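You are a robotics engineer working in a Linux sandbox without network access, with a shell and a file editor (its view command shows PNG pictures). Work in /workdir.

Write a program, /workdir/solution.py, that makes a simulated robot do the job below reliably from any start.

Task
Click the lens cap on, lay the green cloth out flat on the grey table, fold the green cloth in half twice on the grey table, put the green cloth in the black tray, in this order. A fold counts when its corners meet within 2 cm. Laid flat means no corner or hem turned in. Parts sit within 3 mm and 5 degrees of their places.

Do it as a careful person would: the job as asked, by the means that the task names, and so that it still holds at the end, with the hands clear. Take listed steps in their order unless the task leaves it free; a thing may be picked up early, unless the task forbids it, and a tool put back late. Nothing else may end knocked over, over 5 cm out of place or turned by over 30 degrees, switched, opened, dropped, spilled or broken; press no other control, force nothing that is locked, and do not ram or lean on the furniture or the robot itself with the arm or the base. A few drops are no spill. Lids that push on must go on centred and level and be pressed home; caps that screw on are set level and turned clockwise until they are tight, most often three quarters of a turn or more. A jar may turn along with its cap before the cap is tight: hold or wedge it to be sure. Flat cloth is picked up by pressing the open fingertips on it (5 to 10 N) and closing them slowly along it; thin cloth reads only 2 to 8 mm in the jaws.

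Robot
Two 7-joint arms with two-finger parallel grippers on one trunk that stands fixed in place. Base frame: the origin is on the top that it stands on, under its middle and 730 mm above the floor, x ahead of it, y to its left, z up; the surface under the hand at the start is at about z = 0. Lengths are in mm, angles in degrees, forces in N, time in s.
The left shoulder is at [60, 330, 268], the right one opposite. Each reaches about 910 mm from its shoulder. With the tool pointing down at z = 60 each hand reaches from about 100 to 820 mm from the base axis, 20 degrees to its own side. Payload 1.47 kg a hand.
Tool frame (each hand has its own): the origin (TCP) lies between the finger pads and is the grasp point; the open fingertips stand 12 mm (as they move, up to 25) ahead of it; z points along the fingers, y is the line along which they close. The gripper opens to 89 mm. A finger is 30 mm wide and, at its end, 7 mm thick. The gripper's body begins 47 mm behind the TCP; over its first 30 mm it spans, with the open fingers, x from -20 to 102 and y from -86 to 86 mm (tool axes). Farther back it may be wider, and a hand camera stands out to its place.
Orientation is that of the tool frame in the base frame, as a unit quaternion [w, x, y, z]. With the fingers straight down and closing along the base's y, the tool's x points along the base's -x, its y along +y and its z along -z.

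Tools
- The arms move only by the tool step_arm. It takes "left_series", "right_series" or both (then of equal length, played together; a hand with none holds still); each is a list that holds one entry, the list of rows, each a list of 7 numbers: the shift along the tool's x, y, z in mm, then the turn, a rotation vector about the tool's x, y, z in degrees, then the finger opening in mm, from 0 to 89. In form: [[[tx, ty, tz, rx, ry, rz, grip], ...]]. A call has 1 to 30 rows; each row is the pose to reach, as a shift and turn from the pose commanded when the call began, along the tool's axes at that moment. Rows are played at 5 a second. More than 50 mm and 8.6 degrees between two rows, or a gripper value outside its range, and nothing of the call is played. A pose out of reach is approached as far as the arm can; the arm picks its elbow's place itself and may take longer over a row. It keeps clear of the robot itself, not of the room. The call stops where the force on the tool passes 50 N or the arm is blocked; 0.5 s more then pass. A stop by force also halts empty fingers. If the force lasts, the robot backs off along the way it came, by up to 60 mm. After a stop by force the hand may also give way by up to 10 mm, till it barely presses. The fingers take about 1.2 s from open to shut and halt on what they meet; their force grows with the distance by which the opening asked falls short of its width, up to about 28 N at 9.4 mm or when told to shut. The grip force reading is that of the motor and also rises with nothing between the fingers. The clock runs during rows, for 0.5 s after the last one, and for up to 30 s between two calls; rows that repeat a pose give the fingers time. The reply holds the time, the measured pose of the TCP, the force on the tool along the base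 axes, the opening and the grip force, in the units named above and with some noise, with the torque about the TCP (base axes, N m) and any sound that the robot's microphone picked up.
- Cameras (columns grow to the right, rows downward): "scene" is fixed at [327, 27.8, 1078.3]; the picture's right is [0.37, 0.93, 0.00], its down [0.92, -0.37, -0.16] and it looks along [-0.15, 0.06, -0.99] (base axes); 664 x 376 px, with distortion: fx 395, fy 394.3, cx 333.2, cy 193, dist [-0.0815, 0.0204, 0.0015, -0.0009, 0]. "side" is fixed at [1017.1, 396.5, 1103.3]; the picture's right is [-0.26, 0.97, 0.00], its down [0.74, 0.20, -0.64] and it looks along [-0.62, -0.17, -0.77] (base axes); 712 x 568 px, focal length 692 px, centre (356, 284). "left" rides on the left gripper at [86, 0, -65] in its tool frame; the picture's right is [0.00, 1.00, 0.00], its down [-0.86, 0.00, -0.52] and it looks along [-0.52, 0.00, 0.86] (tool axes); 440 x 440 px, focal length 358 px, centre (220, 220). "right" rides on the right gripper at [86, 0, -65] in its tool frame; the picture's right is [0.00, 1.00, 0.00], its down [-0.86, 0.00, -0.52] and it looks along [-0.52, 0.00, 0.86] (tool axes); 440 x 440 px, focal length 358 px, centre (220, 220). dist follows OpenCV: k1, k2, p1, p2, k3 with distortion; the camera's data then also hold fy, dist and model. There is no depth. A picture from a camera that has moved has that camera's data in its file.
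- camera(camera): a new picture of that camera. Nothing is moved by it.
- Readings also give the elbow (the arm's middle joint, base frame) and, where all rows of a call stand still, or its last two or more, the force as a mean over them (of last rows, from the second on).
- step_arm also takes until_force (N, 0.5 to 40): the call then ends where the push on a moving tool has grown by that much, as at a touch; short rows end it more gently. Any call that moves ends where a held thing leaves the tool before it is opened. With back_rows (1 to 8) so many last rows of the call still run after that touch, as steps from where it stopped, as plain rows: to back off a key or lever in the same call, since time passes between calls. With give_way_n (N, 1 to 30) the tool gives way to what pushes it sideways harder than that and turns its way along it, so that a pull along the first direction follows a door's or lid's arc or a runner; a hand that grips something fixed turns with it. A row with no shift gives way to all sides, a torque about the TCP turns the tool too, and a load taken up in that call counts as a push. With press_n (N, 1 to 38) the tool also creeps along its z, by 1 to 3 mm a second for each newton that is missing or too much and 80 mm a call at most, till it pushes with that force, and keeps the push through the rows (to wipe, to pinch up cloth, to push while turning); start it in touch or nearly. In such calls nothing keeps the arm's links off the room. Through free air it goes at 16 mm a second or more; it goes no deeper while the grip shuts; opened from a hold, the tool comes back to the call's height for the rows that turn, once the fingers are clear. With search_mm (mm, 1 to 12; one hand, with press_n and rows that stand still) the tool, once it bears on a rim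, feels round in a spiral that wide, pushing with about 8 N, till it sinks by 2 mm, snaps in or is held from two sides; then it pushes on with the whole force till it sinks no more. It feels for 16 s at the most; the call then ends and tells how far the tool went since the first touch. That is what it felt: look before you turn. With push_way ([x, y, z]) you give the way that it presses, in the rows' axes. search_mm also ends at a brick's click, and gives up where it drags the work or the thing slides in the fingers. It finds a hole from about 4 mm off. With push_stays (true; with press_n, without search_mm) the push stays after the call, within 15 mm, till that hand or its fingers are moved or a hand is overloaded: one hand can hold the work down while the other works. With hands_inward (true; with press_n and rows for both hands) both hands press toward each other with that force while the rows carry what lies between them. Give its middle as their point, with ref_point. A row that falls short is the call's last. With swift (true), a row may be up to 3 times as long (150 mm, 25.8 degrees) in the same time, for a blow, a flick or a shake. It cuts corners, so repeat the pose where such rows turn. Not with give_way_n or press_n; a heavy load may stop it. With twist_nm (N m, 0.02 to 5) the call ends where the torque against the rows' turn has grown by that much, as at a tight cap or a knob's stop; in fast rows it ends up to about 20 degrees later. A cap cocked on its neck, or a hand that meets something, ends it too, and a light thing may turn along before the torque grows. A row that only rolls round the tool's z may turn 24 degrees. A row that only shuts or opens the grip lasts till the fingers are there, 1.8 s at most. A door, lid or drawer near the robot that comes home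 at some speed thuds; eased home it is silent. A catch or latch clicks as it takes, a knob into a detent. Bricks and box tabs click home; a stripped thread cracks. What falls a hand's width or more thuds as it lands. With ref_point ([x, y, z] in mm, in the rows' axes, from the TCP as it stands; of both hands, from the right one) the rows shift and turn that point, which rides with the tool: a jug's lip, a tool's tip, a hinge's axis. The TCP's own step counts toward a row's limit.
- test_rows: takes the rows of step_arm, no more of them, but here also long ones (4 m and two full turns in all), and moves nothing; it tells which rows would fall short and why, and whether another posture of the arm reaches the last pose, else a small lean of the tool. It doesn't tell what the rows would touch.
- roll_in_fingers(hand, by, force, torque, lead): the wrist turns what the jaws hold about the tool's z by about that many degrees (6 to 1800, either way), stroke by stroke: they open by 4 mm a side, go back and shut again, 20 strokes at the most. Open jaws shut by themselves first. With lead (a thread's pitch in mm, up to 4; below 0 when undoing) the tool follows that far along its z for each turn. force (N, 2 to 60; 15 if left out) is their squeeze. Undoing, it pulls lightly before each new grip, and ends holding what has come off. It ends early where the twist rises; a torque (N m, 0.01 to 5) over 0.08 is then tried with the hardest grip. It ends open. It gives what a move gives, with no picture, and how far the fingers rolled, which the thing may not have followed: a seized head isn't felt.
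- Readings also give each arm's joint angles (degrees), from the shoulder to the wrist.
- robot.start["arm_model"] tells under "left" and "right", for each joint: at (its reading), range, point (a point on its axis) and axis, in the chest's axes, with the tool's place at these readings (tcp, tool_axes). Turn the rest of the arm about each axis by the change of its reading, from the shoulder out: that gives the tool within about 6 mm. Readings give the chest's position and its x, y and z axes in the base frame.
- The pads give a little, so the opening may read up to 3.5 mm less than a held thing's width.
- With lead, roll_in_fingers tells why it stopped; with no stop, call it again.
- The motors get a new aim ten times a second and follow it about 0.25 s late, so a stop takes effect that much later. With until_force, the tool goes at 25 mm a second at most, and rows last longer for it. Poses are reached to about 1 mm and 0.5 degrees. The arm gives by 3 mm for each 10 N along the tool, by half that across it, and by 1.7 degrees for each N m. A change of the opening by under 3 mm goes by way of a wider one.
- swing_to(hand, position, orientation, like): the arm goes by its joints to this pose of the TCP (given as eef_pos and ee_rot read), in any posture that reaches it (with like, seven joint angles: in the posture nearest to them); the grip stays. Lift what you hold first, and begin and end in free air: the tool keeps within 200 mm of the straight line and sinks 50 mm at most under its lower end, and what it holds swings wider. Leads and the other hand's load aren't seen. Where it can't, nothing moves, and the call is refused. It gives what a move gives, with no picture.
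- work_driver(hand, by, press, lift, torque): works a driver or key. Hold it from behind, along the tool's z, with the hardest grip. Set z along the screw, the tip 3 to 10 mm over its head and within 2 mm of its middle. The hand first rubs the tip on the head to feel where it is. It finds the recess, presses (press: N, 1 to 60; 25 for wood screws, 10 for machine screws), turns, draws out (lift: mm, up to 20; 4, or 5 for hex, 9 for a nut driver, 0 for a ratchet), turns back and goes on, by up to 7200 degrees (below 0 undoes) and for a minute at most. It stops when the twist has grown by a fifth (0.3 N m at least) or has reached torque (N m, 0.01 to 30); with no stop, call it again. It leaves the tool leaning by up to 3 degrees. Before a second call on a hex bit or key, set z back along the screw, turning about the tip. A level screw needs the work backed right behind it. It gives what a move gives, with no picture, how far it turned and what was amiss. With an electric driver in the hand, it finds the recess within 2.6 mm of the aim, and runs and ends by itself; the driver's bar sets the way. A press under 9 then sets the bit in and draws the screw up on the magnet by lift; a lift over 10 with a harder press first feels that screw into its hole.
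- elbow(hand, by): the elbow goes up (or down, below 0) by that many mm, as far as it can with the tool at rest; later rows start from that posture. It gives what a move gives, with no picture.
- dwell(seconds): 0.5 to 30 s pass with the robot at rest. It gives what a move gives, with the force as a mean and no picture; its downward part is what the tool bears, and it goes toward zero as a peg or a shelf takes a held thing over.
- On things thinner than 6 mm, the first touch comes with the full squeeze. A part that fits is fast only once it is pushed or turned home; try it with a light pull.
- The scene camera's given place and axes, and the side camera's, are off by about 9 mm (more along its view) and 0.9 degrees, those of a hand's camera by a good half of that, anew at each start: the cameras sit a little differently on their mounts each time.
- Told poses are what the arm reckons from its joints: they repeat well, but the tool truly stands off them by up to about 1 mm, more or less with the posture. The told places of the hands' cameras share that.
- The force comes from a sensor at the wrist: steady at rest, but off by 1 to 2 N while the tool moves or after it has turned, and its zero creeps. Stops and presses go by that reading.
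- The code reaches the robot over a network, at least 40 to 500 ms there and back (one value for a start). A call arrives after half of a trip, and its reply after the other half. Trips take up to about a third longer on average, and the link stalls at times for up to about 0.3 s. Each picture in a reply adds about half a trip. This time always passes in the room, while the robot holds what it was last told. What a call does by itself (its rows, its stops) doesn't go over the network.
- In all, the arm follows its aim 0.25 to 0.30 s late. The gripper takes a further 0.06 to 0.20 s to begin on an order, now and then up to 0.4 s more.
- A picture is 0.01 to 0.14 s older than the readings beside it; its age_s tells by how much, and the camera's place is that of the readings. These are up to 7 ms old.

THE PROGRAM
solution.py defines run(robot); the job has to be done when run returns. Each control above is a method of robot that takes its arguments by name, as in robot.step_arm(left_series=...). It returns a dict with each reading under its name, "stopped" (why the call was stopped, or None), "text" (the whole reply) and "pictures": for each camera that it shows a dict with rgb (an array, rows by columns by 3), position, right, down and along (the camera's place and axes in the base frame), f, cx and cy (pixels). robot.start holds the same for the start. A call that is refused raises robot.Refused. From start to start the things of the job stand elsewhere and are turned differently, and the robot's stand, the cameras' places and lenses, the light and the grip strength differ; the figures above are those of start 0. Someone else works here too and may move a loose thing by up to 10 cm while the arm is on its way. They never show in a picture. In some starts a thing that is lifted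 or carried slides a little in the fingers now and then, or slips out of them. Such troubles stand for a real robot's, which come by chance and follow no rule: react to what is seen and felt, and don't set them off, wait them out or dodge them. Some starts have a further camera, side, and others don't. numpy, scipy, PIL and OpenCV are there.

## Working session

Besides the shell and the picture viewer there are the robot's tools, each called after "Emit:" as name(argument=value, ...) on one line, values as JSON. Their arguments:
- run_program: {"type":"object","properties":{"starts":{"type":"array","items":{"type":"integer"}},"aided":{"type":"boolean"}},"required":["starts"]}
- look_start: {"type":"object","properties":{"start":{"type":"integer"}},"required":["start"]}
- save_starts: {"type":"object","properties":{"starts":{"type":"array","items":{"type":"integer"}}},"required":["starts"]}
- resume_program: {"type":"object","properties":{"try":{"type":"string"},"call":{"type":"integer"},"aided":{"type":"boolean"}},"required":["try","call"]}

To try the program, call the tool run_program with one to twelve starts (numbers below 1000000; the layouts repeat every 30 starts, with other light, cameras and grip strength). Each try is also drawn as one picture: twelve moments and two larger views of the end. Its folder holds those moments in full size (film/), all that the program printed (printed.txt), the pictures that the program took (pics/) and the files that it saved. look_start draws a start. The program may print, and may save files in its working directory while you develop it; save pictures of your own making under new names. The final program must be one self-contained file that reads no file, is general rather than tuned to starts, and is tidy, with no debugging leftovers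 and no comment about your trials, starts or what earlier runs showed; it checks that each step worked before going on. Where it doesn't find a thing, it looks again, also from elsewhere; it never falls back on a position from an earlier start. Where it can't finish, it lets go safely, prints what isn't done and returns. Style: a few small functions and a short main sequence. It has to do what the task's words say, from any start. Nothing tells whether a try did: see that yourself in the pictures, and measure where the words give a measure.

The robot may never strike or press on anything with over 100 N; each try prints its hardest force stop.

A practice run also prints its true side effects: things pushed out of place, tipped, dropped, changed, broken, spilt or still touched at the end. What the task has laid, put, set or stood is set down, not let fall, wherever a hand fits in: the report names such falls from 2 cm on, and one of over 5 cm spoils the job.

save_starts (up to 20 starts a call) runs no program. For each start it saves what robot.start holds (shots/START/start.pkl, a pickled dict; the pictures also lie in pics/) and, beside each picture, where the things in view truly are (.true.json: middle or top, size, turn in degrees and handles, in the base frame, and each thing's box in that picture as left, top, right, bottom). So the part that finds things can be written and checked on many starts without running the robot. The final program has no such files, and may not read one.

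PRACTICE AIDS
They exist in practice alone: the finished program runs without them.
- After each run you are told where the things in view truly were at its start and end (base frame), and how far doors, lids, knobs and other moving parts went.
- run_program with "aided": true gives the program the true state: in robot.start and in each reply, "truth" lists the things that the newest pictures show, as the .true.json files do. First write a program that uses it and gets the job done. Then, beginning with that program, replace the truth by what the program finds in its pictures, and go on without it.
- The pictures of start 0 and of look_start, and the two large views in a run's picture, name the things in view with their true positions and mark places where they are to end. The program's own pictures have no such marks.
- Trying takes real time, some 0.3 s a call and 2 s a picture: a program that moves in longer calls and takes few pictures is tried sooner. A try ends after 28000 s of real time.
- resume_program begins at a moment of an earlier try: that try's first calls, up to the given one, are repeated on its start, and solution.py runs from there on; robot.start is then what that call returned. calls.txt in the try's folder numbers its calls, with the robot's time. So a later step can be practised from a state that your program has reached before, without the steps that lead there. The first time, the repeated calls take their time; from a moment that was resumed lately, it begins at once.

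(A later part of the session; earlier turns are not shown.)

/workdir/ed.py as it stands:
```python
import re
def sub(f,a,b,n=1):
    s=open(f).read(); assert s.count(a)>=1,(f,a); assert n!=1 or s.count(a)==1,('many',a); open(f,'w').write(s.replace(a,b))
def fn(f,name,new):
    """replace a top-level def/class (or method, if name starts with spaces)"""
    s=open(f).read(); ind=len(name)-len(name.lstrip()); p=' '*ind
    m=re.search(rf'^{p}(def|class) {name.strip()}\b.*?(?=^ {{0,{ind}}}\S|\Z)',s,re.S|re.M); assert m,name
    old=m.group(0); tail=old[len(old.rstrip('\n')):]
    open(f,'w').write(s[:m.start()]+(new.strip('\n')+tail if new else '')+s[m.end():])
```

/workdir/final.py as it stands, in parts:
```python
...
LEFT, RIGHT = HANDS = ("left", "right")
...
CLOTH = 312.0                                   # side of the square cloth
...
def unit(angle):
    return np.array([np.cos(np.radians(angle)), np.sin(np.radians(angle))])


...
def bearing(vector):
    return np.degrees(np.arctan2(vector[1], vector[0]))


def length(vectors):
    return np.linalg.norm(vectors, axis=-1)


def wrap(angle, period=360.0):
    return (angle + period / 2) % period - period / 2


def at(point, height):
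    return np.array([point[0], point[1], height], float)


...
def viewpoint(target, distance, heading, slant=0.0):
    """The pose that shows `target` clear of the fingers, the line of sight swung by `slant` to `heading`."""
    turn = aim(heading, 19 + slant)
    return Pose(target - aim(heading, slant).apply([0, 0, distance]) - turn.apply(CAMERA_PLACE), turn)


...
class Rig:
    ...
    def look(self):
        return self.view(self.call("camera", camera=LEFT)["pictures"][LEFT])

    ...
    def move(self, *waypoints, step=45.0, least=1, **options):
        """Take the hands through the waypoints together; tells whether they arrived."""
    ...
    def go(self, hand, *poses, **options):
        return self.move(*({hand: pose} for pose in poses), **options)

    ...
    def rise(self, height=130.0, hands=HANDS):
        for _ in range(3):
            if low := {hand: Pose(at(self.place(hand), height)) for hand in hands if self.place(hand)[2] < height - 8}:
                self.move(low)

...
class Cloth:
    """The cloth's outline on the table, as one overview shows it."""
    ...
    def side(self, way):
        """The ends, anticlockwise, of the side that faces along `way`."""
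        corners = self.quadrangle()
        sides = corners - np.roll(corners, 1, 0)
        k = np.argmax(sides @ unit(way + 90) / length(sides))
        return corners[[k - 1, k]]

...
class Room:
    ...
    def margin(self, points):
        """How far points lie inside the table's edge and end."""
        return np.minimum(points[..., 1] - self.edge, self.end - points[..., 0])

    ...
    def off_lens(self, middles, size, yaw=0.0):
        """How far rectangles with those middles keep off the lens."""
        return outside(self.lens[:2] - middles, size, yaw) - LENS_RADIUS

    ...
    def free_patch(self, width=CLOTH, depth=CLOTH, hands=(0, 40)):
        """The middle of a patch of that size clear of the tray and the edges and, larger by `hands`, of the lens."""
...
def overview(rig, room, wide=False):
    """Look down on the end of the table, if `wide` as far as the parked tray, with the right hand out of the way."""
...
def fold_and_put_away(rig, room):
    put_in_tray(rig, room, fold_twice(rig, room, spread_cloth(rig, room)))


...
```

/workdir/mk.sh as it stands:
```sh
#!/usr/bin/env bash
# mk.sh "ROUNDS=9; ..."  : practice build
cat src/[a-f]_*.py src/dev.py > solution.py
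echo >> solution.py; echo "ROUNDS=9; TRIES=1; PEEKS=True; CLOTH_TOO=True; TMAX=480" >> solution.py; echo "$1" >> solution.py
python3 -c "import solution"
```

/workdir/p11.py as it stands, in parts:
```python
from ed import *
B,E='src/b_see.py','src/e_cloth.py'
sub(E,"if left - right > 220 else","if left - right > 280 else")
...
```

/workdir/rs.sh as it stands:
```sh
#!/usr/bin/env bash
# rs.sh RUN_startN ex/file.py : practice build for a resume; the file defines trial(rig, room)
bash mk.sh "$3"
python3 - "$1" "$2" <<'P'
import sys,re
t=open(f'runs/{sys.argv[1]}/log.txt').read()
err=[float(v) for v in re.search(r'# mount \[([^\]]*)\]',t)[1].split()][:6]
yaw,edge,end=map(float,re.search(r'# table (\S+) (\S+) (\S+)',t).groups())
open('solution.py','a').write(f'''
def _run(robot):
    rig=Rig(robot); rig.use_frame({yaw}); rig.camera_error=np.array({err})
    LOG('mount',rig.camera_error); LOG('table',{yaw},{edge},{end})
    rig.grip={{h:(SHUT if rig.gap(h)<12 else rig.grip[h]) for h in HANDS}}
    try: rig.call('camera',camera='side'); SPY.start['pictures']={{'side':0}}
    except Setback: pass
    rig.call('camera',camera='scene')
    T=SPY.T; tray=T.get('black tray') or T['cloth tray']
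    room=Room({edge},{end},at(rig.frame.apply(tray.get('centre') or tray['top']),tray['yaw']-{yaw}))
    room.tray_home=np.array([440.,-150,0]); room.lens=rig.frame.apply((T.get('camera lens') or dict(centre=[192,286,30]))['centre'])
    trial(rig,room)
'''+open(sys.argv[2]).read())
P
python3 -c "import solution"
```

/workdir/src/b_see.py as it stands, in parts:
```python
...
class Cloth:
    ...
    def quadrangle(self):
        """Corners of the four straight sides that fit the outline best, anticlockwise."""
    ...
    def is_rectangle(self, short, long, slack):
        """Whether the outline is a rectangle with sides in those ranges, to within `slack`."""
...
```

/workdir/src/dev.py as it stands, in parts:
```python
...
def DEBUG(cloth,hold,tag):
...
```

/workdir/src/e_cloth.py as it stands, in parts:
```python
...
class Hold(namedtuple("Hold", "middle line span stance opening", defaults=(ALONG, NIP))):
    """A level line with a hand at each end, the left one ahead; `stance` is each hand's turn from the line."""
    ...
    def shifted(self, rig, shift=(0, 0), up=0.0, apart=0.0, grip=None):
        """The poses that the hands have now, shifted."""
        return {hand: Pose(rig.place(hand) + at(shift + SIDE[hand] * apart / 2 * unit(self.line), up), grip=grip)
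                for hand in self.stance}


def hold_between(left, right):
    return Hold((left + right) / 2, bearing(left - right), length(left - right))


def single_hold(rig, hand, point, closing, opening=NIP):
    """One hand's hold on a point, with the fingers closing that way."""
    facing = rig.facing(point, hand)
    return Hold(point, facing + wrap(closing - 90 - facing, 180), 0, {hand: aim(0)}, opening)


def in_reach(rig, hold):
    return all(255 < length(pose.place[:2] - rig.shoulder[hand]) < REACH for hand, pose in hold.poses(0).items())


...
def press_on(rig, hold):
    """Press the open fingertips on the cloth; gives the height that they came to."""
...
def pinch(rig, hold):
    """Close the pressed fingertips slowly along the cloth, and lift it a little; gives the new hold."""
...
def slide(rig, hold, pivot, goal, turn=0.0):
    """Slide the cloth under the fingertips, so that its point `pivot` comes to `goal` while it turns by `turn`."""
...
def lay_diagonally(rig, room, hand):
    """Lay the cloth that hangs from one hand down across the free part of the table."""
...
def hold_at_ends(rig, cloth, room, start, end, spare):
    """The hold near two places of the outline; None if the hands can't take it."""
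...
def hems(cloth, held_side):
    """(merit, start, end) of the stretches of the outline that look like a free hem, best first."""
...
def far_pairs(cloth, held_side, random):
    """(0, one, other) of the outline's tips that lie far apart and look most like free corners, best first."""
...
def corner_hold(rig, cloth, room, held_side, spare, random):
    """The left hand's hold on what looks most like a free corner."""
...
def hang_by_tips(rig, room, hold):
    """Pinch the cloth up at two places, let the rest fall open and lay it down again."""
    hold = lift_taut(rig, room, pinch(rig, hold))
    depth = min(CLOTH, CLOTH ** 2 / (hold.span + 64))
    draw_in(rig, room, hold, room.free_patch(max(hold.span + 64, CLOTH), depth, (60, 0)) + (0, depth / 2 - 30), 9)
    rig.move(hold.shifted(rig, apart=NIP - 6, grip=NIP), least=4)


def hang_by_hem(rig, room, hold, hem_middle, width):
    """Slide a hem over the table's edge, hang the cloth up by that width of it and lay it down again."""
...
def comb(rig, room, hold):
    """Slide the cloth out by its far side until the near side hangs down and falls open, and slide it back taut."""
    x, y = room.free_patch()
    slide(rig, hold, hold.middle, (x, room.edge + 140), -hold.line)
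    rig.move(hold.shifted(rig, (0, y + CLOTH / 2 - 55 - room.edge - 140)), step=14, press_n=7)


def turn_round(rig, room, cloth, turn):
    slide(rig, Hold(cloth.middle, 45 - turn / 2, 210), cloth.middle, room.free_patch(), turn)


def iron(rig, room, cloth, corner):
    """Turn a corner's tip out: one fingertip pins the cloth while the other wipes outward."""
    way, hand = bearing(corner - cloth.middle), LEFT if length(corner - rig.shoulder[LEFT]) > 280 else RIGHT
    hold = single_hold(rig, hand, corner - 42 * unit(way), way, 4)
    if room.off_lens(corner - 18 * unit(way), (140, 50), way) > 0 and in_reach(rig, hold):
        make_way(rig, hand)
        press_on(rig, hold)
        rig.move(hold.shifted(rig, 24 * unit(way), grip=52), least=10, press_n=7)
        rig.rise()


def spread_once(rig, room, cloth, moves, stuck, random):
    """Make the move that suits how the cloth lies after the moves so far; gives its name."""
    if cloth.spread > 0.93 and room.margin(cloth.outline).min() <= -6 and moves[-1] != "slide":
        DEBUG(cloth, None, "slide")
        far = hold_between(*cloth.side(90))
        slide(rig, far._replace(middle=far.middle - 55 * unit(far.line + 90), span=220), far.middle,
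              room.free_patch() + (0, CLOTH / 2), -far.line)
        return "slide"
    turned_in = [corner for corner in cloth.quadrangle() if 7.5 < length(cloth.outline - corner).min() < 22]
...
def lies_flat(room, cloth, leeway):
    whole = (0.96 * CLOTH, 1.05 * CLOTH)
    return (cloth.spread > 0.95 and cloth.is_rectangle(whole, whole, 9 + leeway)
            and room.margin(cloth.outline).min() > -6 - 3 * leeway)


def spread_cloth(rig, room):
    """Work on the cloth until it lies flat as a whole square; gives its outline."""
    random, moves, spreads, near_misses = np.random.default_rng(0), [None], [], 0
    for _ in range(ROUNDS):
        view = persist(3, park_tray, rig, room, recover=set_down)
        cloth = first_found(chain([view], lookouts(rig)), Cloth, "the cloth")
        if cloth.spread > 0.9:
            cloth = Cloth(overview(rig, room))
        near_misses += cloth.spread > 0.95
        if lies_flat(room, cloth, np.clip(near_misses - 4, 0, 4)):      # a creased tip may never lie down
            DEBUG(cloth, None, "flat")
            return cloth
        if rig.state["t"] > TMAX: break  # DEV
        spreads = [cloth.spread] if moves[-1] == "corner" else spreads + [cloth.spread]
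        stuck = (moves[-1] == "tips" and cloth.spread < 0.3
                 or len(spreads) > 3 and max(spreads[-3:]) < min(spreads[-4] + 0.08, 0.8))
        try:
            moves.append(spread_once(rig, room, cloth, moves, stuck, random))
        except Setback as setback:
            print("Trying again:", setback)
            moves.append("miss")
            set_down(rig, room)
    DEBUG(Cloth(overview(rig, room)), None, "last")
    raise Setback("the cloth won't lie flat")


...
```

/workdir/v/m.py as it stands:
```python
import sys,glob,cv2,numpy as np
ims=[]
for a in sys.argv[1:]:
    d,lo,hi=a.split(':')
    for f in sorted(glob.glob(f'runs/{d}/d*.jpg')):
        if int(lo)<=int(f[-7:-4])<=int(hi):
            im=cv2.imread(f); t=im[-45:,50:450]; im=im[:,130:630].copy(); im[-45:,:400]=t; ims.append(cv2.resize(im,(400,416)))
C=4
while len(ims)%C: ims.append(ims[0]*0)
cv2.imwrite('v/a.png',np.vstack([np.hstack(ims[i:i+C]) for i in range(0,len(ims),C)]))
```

View /workdir/v/a.png

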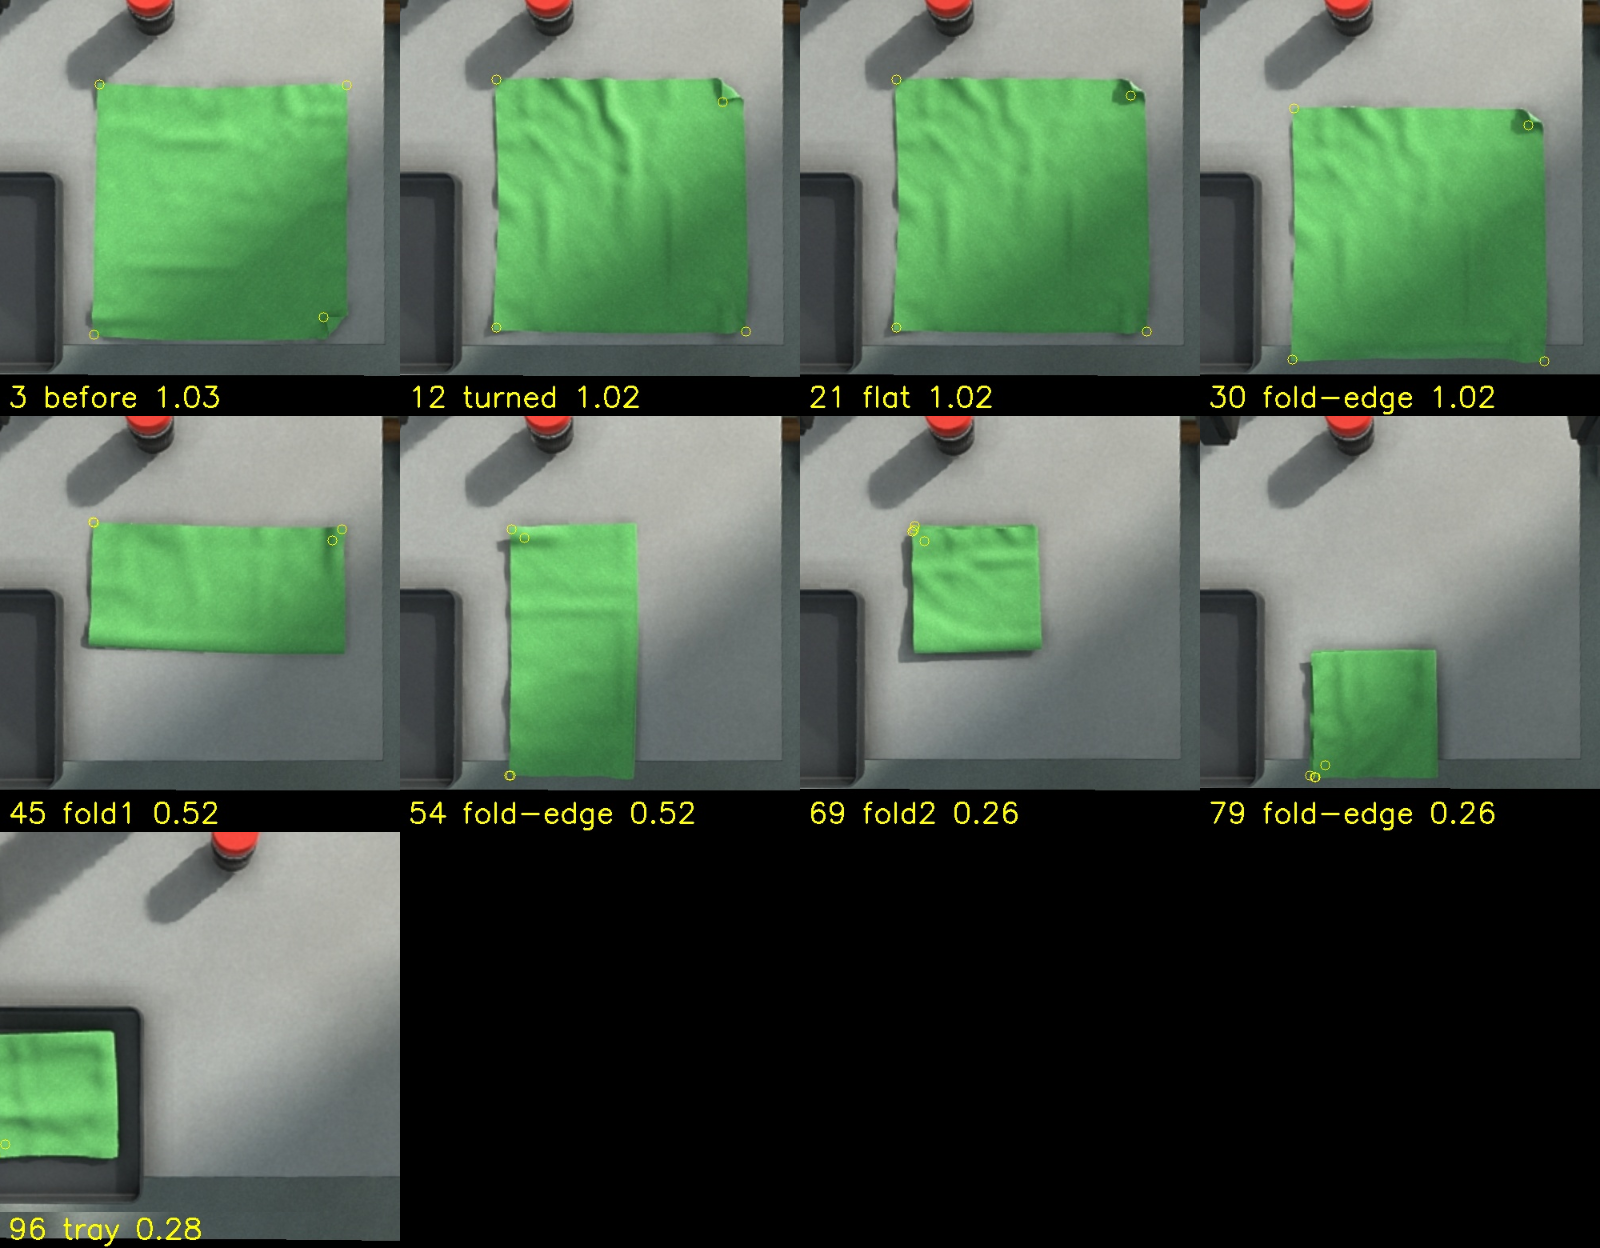

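```bash
cd /workdir && cat > ex/g4.py <<'EOF'
def iron2(rig, room, cloth, corner, start, force=7, rows=14):
    way = bearing(corner - cloth.middle)
    hold = single_hold(rig, LEFT, corner - start * unit(way), way, 4)
    press_on(rig, hold)
    rig.move(hold.shifted(rig, (start+6)/2 * unit(way), grip=start+10), least=rows, press_n=force)
    rig.rise()
def trial(rig,room):
    for k in range(4):
        cloth=Cloth(overview(rig,room)); DEBUG(cloth,None,'before'); lies_flat(room,cloth,0)
        corner=cloth.side(-90)[1]
        if k<3:
            v=close_look(rig,at(corner,5)); cv2.imwrite(f'z{k}.png',v.rgb[...,::-1].astype(np.uint8))
        iron2(rig,room,cloth,corner,62)
    cloth=Cloth(overview(rig,room)); DEBUG(cloth,None,'flat'); lies_flat(room,cloth,0)
def close_look(rig,target):
    rig.go(LEFT,viewpoint(target,170,-135,-40)); return rig.look()
EOF
bash rs.sh 044_start91 ex/g4.py "PEEKS=()"
```

```text
(no output)
```

Emit:
resume_program(try="044_start91", call=166, aided=true)

```text
start 91: the program ran to its end; ended at 375 s after 41 calls; force stops 0; side effects: cloth tray was pushed out of place; picture: runs/046_start91/film.png
truly, at the start (base frame, mm): camera lens middle [204.0, 321.0, 30.0], turned 68.0 degrees; lens cap middle [204.0, 513.0, 8.0], turned -152.0 degrees; green cloth middle [443.0, 241.0, 24.0], its own corners [[376.0, 219.0, 5.0], [454.0, 250.0, 5.0], [584.0, 273.0, 1.0], [360.0, 304.0, 5.0]], 27% lying open; grey table top [-7.0, 35.0, 0.0], turned 45.0 degrees; cloth tray top [409.0, 209.0, 4.0], turned 40.0 degrees; black tray middle [409.0, 209.0, 15.0], turned 40.0 degrees
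truly, at the end (base frame, mm): camera lens middle [203.0, 322.0, 30.0], turned 68.0 degrees; lens cap middle [203.0, 322.0, 60.0], turned 153.0 degrees; green cloth middle [450.0, 206.0, 2.0], its own corners [[448.0, -16.0, 1.0], [227.0, 210.0, 8.0], [451.0, 429.0, 1.0], [649.0, 204.0, 23.0]], 99% lying open; grey table top [-7.0, 35.0, 0.0], turned 45.0 degrees; cloth tray top [251.0, -82.0, 4.0], turned 45.0 degrees; black tray middle [251.0, -82.0, 15.0], turned 45.0 degrees
```

```bash
cd /workdir; grep -E "^(CLOTH|PEEK|# rect|# Try|# CRA)" runs/046_start91/log.txt | cut -c1-150; grep press_n runs/046_start91/log.txt | cut -c1-120; python3 -c "
import cv2,numpy as np
cv2.imwrite('v/a.png',np.hstack([cv2.imread(f'runs/046_start91/z{k}.png') for k in range(3)]))"
```

```text
CLOTH 3 t=311 before sp 1.03 | ([[296, -317, 1], [303, -4, 8], [612, -5, 1], [583, -295, 6]], 0.99, 9.0) 
# rect [311, 314, 318, 318] 20 14
CLOTH 13 t=327 before sp 1.03 | ([[300, -322, 1], [304, -7, 8], [617, -8, 1], [595, -307, 22]], 0.99, 22.0) 
# rect [313, 314, 316, 319] 12 9
CLOTH 23 t=344 before sp 1.03 | ([[301, -323, 1], [305, -8, 8], [618, -11, 1], [598, -309, 23]], 0.99, 23.0) 
# rect [314, 314, 317, 318] 11 8
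CLOTH 33 t=360 before sp 1.03 | ([[303, -326, 1], [308, -11, 8], [621, -14, 1], [602, -313, 23]], 0.99, 23.0) 
# rect [313, 314, 316, 318] 10 7
CLOTH 41 t=375 flat sp 1.03 | ([[305, -328, 1], [309, -12, 8], [622, -16, 1], [603, -315, 23]], 0.99, 23.0) 
# rect [314, 314, 316, 318] 10 7
8 [8s t=319.0] left [569.7, -280.2, 25.9] F [-0.9, 0.9, 6.8] T [0.02, -0.01, 0.0] gap 4.3 0.1 q [26, 33, -14, 108, 12, 4
9 [14s t=322.4] left [593.1, -303.3, 18.6] F [-0.6, 0.9, 4.9] T [0.15, 0.11, -0.01] gap 72.9 1.9 q [24, 39, -13, 98, 13,
18 [26s t=336.1] left [569.6, -280.0, 25.9] F [-0.9, 1.6, 6.8] T [0.01, 0.01, -0.02] gap 3.5 0.1 q [25, 33, -13, 108, 11
19 [32s t=339.6] left [592.8, -303.3, 19.1] F [-0.9, 1.1, 4.1] T [0.11, 0.09, -0.01] gap 72.9 1.4 q [23, 39, -12, 99, 12
28 [43s t=352.8] left [570.4, -282.3, 26.1] F [-0.8, 1.6, 7.9] T [0.06, 0.01, -0.01] gap 3.5 0.0 q [26, 34, -14, 108, 12
29 [49s t=356.2] left [594.0, -305.4, 19.3] F [-0.6, 1.3, 5.5] T [0.19, 0.13, -0.03] gap 72.4 1.7 q [24, 39, -13, 99, 12
36 [58s t=367.8] left [574.1, -286.7, 26.1] F [-1.3, 1.3, 7.4] T [0.02, 0.02, -0.01] gap 3.5 0.0 q [34, 36, -23, 106, 20
37 [64s t=371.2] left [597.6, -309.7, 19.1] F [-0.4, 1.3, 5.2] T [0.12, 0.18, -0.02] gap 72.4 2.2 q [31, 42, -22, 96, 21
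```

View /workdir/v/a.png

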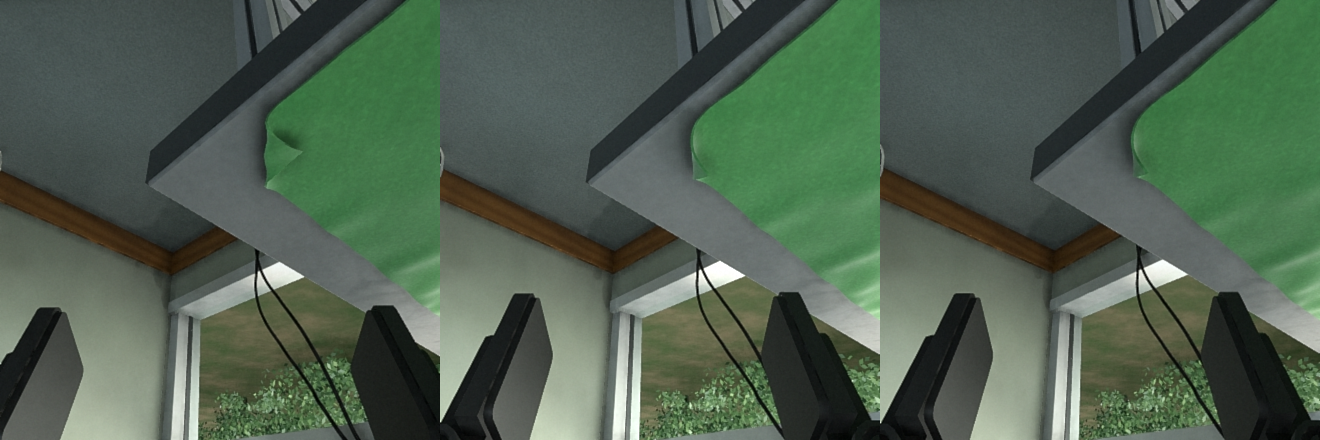

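```bash
cd /workdir && cat > p12.py <<'EOF'
from ed import *
B,E='src/b_see.py','src/e_cloth.py'
sub(E,"corner - 42 * unit(way), way, 4)","corner - 60 * unit(way), way, 4)")
sub(E,"room.off_lens(corner - 18 * unit(way), (140, 50), way)","room.off_lens(corner - 27 * unit(way), (150, 50), way)")
sub(E,"24 * unit(way), grip=52), least=10","33 * unit(way), grip=70), least=14")
fn(E,'spread_once','''
def finish_off(rig, room, cloth, moves):
    """Make the move, if any, that a nearly flat cloth needs after the moves so far; gives its name."""
    if room.margin(cloth.outline).min() <= -6 and moves[-1] != "slide":
        DEBUG(cloth, None, "slide")
        far = hold_between(*cloth.side(90))
        slide(rig, far._replace(middle=far.middle - 55 * unit(far.line + 90), span=220), far.middle,
              room.free_patch() + (0, CLOTH / 2), -far.line)
        return "slide"
    turned_in = [corner for corner in cloth.quadrangle() if 9 <= length(cloth.outline - corner).min() < 26]
    if not turned_in or moves[-1] == "iron":
        return None
    if all(y < cloth.middle[1] for _, y in turned_in) and "turn" not in moves[-2:]:
        DEBUG(cloth, None, "turn")
        turn_round(rig, room, cloth, 180 if turned_in[0][0] > cloth.middle[0] else 0)
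        return "turn"       # a creased tip belongs in the lower layer, where the upper one holds it down
    DEBUG(cloth, None, "iron")
    for corner in turned_in:
        iron(rig, room, cloth, corner)
    return "iron"


def use_hem(rig, room, cloth, moves, choices):
    """Make the move, if any, that a free hem allows without a pinch, which would crease the cloth; gives its name."""
    for merit, start, end in choices:
        way, width = bearing(end - start), length(end - start)
        hold = Hold((start + end) / 2 + 55 * unit(way + 90), wrap(way, 180), width - 110)
        whole = width > CLOTH - 25
        if merit < 1.6 or not in_reach(rig, hold):
            continue
        if abs(way) < 50 and (whole or width > CLOTH - 45 and cloth.spread > 0.72 and "hem" not in moves[-2:]):
            DEBUG(cloth, hold, f"hem {merit:.2f} {length(end - start):.0f}")
            hang_by_hem(rig, room, hold, (start + end) / 2, CLOTH if whole else 3 * width - 2 * CLOTH - 10)
            return "hem"
        if whole and abs(way) > 160 and cloth.spread > 0.75 and "comb" not in moves[-3:]:
            DEBUG(cloth, hold, f"comb {merit:.2f} {length(end - start):.0f}")
            comb(rig, room, hold)
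            return "comb"
    merit, start, end = choices[0]
    if merit > 2.4 and cloth.spread > 0.8 and 50 < abs(bearing(end - start)) < 125 and "turn" not in moves[-3:]:
        DEBUG(cloth, None, "turn")
        turn_round(rig, room, cloth, bearing(end - start) - 90)
        return "turn"
    return None


def spread_once(rig, room, cloth, moves, stuck, random):
    """Make the move that suits how the cloth lies after the moves so far; gives its name."""
    held_side = np.array({"corner": unit(39), "tips": (0, 1)}.get(moves[-1], (0, 0)))
    choices = hems(cloth, held_side) + far_pairs(cloth, held_side, random)
    if move := (cloth.spread > 0.93 and finish_off(rig, room, cloth, moves)
                or cloth.spread > 0.6 and use_hem(rig, room, cloth, moves, choices)):
        return move
    spare = random.uniform(12, 30) if moves[-1] == "miss" else 9
    for merit, start, end in [] if stuck else choices:
        if hold := hold_at_ends(rig, cloth, room, start, end, spare):
            DEBUG(cloth, hold, f"tips {merit:.2f} {length(end - start):.0f}")
            hang_by_tips(rig, room, hold)
            return "tips"
    hold = corner_hold(rig, cloth, room, held_side, spare, random)
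    DEBUG(cloth, hold, "corner")
    pinch(rig, hold)
    lay_diagonally(rig, room, LEFT)
    return "corner"
''')
fn(E,'turn_round','''
def turn_round(rig, room, cloth, way):
    """Turn the cloth under the fingertips until the side that faces `way` faces the table's edge."""
    turn = -hold_between(*cloth.side(way)[::-1]).line
    slide(rig, Hold(cloth.middle, 45 - turn / 2, 210), cloth.middle, room.free_patch(), turn)
''')
sub(E,'''        near_misses += cloth.spread > 0.95
        if lies_flat(room, cloth, np.clip(near_misses - 4, 0, 4)):      # a creased tip may never lie down
''','''        near_misses += cloth.spread > 0.95
        leeway = 4 if "iron" in moves[-2:] and "hem" not in moves[-1:] else np.clip(near_misses - 6, 0, 4)
        if lies_flat(room, cloth, leeway):
''')
EOF
python3 p12.py; cat > ex/g5.py <<'EOF'
def trial(rig,room):
    fold_and_put_away(rig,room)
EOF
bash rs.sh 044_start91 ex/g5.py "PEEKS=('prepat','patted'); TMAX=600"
```

```text
(no output)
```

```bash
cd /workdir && cat > p13.py <<'EOF'
from ed import *
B,E='src/b_see.py','src/e_cloth.py'
sub(E,'''        leeway = 4 if "iron" in moves[-2:] and "hem" not in moves[-1:] else np.clip(near_misses - 6, 0, 4)
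        if lies_flat(room, cloth, leeway):
''','''        if lies_flat(room, cloth, moves[-1] == "iron", np.clip(near_misses - 6, 0, 4)):
''')
fn(E,'lies_flat','''
def lies_flat(room, cloth, ironed, leeway):
    """Whether the whole square lies on the table. A creased tip that has been ironed out still stands up a little."""
    whole = (0.96 * CLOTH, 1.05 * CLOTH)
    return (cloth.spread > 0.95 and cloth.is_rectangle(whole, whole, (12.5 if ironed else 9) + leeway)
            and room.margin(cloth.outline).min() > -6 - 3 * leeway)
''')
EOF
python3 p13.py; bash rs.sh 044_start91 ex/g5.py "PEEKS=('prepat','patted'); TMAX=600"
```

```text
(no output)
```

Emit:
resume_program(try="044_start91", call=166, aided=true)

```text
start 91: the program ran to its end; ended at 526 s after 111 calls; force stops 0; side effects: cloth tray was pushed out of place; picture: runs/047_start91/film.png
truly, at the start (base frame, mm): camera lens middle [204.0, 321.0, 30.0], turned 68.0 degrees; lens cap middle [204.0, 513.0, 8.0], turned -152.0 degrees; green cloth middle [443.0, 241.0, 24.0], its own corners [[376.0, 219.0, 5.0], [454.0, 250.0, 5.0], [584.0, 273.0, 1.0], [360.0, 304.0, 5.0]], 27% lying open; grey table top [-7.0, 35.0, 0.0], turned 45.0 degrees; cloth tray top [409.0, 209.0, 4.0], turned 40.0 degrees; black tray middle [409.0, 209.0, 15.0], turned 40.0 degrees
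truly, at the end (base frame, mm): camera lens middle [203.0, 322.0, 30.0], turned 68.0 degrees; lens cap middle [203.0, 322.0, 60.0], turned 153.0 degrees; green cloth middle [265.0, -58.0, 10.0], its own corners [[264.0, -160.0, 12.0], [258.0, -163.0, 14.0], [264.0, -159.0, 15.0], [264.0, -141.0, 8.0]], 26% lying open; grey table top [-7.0, 35.0, 0.0], turned 45.0 degrees; cloth tray top [251.0, -82.0, 4.0], turned 45.0 degrees; black tray middle [251.0, -82.0, 15.0], turned 45.0 degrees
```

```bash
cd /workdir; grep -E "^(CLOTH|PEEK|# rect|# Try|# CRA)" runs/047_start91/log.txt | cut -c1-150; cat > ex/g6.py <<'EOF'
def trial(rig,room):
    spread_cloth(rig,room)
EOF
bash rs.sh 044_start92 ex/g6.py "PEEKS=(); ROUNDS=4; TMAX=600"
```

```text
# rect [311, 314, 318, 318] 20 14
CLOTH 6 t=315 turn sp 1.03 | ([[296, -317, 1], [303, -4, 8], [612, -5, 1], [583, -295, 6]], 0.99, 9.0) 
# rect [308, 316, 316, 317] 17 12
CLOTH 17 t=336 iron sp 1.02 | ([[612, -310, 1], [299, -306, 7], [299, 2, 1], [582, -23, 6]], 0.97, 10.0) 
# rect [311, 315, 316, 318] 8 6
CLOTH 27 t=351 flat sp 1.03 | ([[617, -306, 1], [302, -308, 8], [298, 4, 1], [598, -6, 23]], 1.0, 23.0) 
CLOTH 36 t=369 fold-edge sp 1.01 | ([[605, -352, 1], [291, -349, -1], [292, -35, 1], [592, -52, 23]], 0.97, 23.0) [301, 301, 314, 314, 424, 445]
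CLOTH 45 t=384 fold-edge sp 1.02 | ([[610, -347, 0], [295, -347, 1], [293, -34, 1], [594, -47, 23]], 0.99, 23.0) [301, 302, 313, 315, 424, 445]
PEEK 51 prepat ([[592, -22, 67], [293, -37, 2], [293, -35, 1], [598, -11, 61]], 0.49, 67.0) max 312
PEEK 55 patted ([[604, 3, 18], [294, -37, 2], [295, -35, 1], [595, -11, 12]], 0.51, 18.0) max 313
CLOTH 60 t=417 fold1 sp 0.52 | ([[604, 3, 18], [294, -37, 2], [295, -35, 1], [595, -11, 12]], 0.51, 18.0) [2, 18, 301, 302, 312, 313]
# rect [154, 159, 317, 321] 4 3
CLOTH 69 t=438 fold-edge sp 0.52 | ([[327, -37, 18], [322, -346, 0], [320, -346, -2], [341, -47, 11]], 0.5, 18.0) [3, 19, 300, 300, 310, 310]
PEEK 75 prepat ([[326, -40, 11], [329, -33, 16], [326, -39, 17], [338, -52, 7]], 0.25, 18.0) max 23
PEEK 79 patted ([[326, -40, 9], [330, -33, 11], [327, -39, 13], [340, -53, 5]], 0.25, 18.0) max 23
CLOTH 84 t=470 fold2 sp 0.26 | ([[326, -40, 9], [330, -33, 11], [327, -39, 13], [340, -53, 5]], 0.25, 18.0) [4, 7, 8, 20, 21, 23]
# rect [156, 158, 160, 162] 5 4
CLOTH 94 t=487 fold-edge sp 0.26 | ([[324, -349, 7], [316, -346, 10], [322, -349, 11], [336, -334, 4]], 0.26, 16.0) [4, 7, 9, 19, 22, 24]
PEEK 102 prepat ([[74, -300, 14], [67, -298, 16], [74, -299, 18], [87, -286, 9]], 0.26, 26.0) max 24
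PEEK 106 patted ([[74, -300, 12], [67, -298, 14], [74, -299, 15], [87, -286, 8]], 0.26, 27.0) max 24
CLOTH 111 t=526 tray sp 0.28 | ([[74, -300, 12], [67, -298, 14], [74, -299, 15], [87, -286, 8]], 0.26, 27.0) [3, 7, 8, 20, 20, 24]
# rect [159, 162, 164, 170] 5 4
```

Emit:
resume_program(try="044_start92", call=119, aided=true)

```text
start 92: the program ran to its end; ended at 357 s after 72 calls; force stops 0; side effects: cloth tray was pushed out of place; picture: runs/048_start92/film.png
truly, at the start (base frame, mm): camera lens middle [137.0, 234.0, 30.0], turned 94.0 degrees; lens cap middle [374.0, 422.0, 8.0], turned -143.0 degrees; green cloth middle [446.0, 238.0, 25.0], its own corners [[374.0, 218.0, 5.0], [443.0, 260.0, 5.0], [595.0, 261.0, 5.0], [385.0, 235.0, 5.0]], 25% lying open; grey table top [-7.0, 35.0, 0.0], turned 45.0 degrees; cloth tray top [472.0, 227.0, 4.0], turned 45.0 degrees; black tray middle [472.0, 227.0, 15.0], turned 45.0 degrees
truly, at the end (base frame, mm): camera lens middle [138.0, 233.0, 30.0], turned 94.0 degrees; lens cap middle [138.0, 233.0, 60.0], turned 137.0 degrees; green cloth middle [432.0, 212.0, 1.0], its own corners [[427.0, -12.0, 2.0], [651.0, 210.0, 4.0], [436.0, 435.0, 1.0], [221.0, 212.0, 15.0]], 99% lying open; grey table top [-7.0, 35.0, 0.0], turned 45.0 degrees; cloth tray top [247.0, -79.0, 4.0], turned 45.0 degrees; black tray middle [247.0, -79.0, 15.0], turned 45.0 degrees
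```

```bash
cd /workdir; grep -E "^(CLOTH|PEEK|# rect|# Try|# CRA|REF)|>>" runs/048_start92/log.txt | cut -c1-150; python3 v/m.py 048_start92:0:200
```

```text
CLOTH 3 t=210 hem 2.26 283 sp 0.80 | ([[323, -54, 1], [368, -279, 12], [631, -264, 1], [570, -42, 14]], 0.78, 28.0) 
11  >> left hand out of reach, approached as far as the arm can: row 22 (row 22: the arm is stretched; short by 4.0 mm and 0.0 degrees)
# rect [281, 314, 315, 323] 11 10
CLOTH 28 t=266 turn sp 0.97 | ([[276, -322, 3], [339, -20, 1], [588, -2, 1], [588, -320, 6]], 0.96, 14.0) 
# rect [285, 314, 314, 320] 13 11
CLOTH 39 t=287 iron sp 0.97 | ([[296, 3, 2], [596, -54, 1], [619, -302, 1], [303, -305, 5]], 0.96, 15.0) 
# rect [284, 312, 316, 320] 9 8
CLOTH 49 t=304 hem 3.41 313 sp 0.98 | ([[305, 12, 2], [612, -40, 1], [622, -300, 2], [305, -299, 5]], 0.96, 16.0) 
CLOTH 72 t=357 last sp 1.01 | ([[293, -310, 2], [609, -312, 4], [616, -1, 1], [306, -6, 15]], 0.99, 15.0) 
# CRASH Traceback (most recent call last):
```

View /workdir/v/a.png

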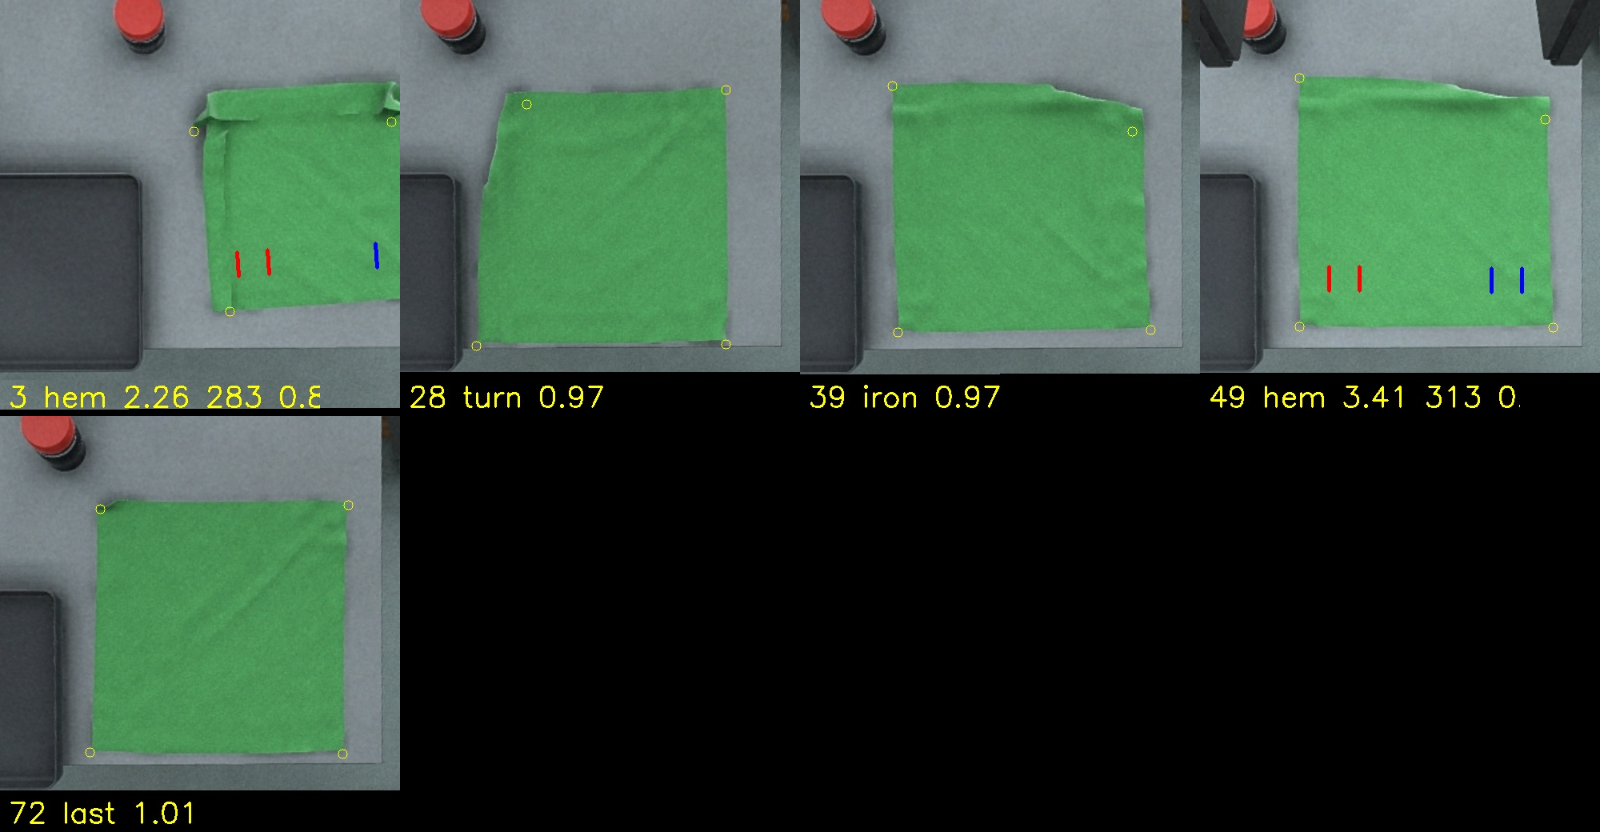

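```bash
cd /workdir && cat fin.py && wc -l src/* && cat src/f_main.py
```

```text
# build the clean program
import re,glob,sys
out=[]
for f in sorted(glob.glob('src/[a-f]_*.py')):
    txt=open(f).read().rstrip('\n')+'\n\n\n'
    for l in txt.split('\n')[:-1]:
        if re.match(r'\s*(LOG|DEBUG|PEEK)\(',l) or l.endswith('# DEV'): continue
        out.append(l)
s='\n'.join(out).rstrip('\n')+'\n'
s=s.replace('range(ROUNDS)','range(22)').replace('(TRIES,','(3,')
s=re.sub(r'\n{4,}','\n\n\n',s)
assert not re.search(r'LOG|DEBUG|PEEK|SPY|TMAX|ROUNDS|TRIES|DEV',s)
open(sys.argv[1] if len(sys.argv)>1 else 'solution.py','w').write(s)
  214 src/a_rig.py
  232 src/b_see.py
  152 src/c_room.py
  162 src/d_cap.py
   71 src/dev.py
  465 src/e_cloth.py
   44 src/f_main.py
 1340 total
# ---------------------------------------------------------------- the job

def persist(tries, step, rig, *arguments, recover=None):
    """Do a step, and after a setback do it again."""
    for remaining in range(tries - 1, -1, -1):
        try:
            return step(rig, *arguments)
        except Setback as setback:
            if not remaining:
                raise
            print("Trying again:", setback)
            if recover:
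                recover(rig, *arguments)


def fold_and_put_away(rig, room):
    put_in_tray(rig, room, fold_twice(rig, room, spread_cloth(rig, room)))


def let_go(rig):
    """Lower what the hands hold until it rests, open them and lift them clear."""
    for hand in filter(rig.holds, HANDS):
        rig.go(hand, Pose(at(rig.place(hand), 30)), until_force=5)
        rig.go(hand, Pose(grip=rig.gap(hand) + 25))
    rig.rise(170)


def attempt(tries, step, rig, *arguments, undone, recover=None):
    """Persist in a step; if it fails for good, let go, tell what is left undone and give None."""
    try:
        return persist(tries, step, rig, *arguments, recover=recover) or True
    except Setback as setback:
        print(f"Gave up, as {setback}. Not done: {undone}.")
        let_go(rig)
        return None


def run(robot):
    rig = Rig(robot)
    cloth_work = "laying out, folding and putting away the cloth"
    room = attempt(3, explore, rig, undone="capping the lens; " + cloth_work)
    if room and attempt(8, cap_lens, rig, room, undone="capping the lens; " + cloth_work):
        attempt(TRIES, fold_and_put_away, rig, room, recover=set_down, undone=cloth_work)
        attempt(3, return_tray, rig, room, recover=set_down, undone="sliding the tray back")
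```

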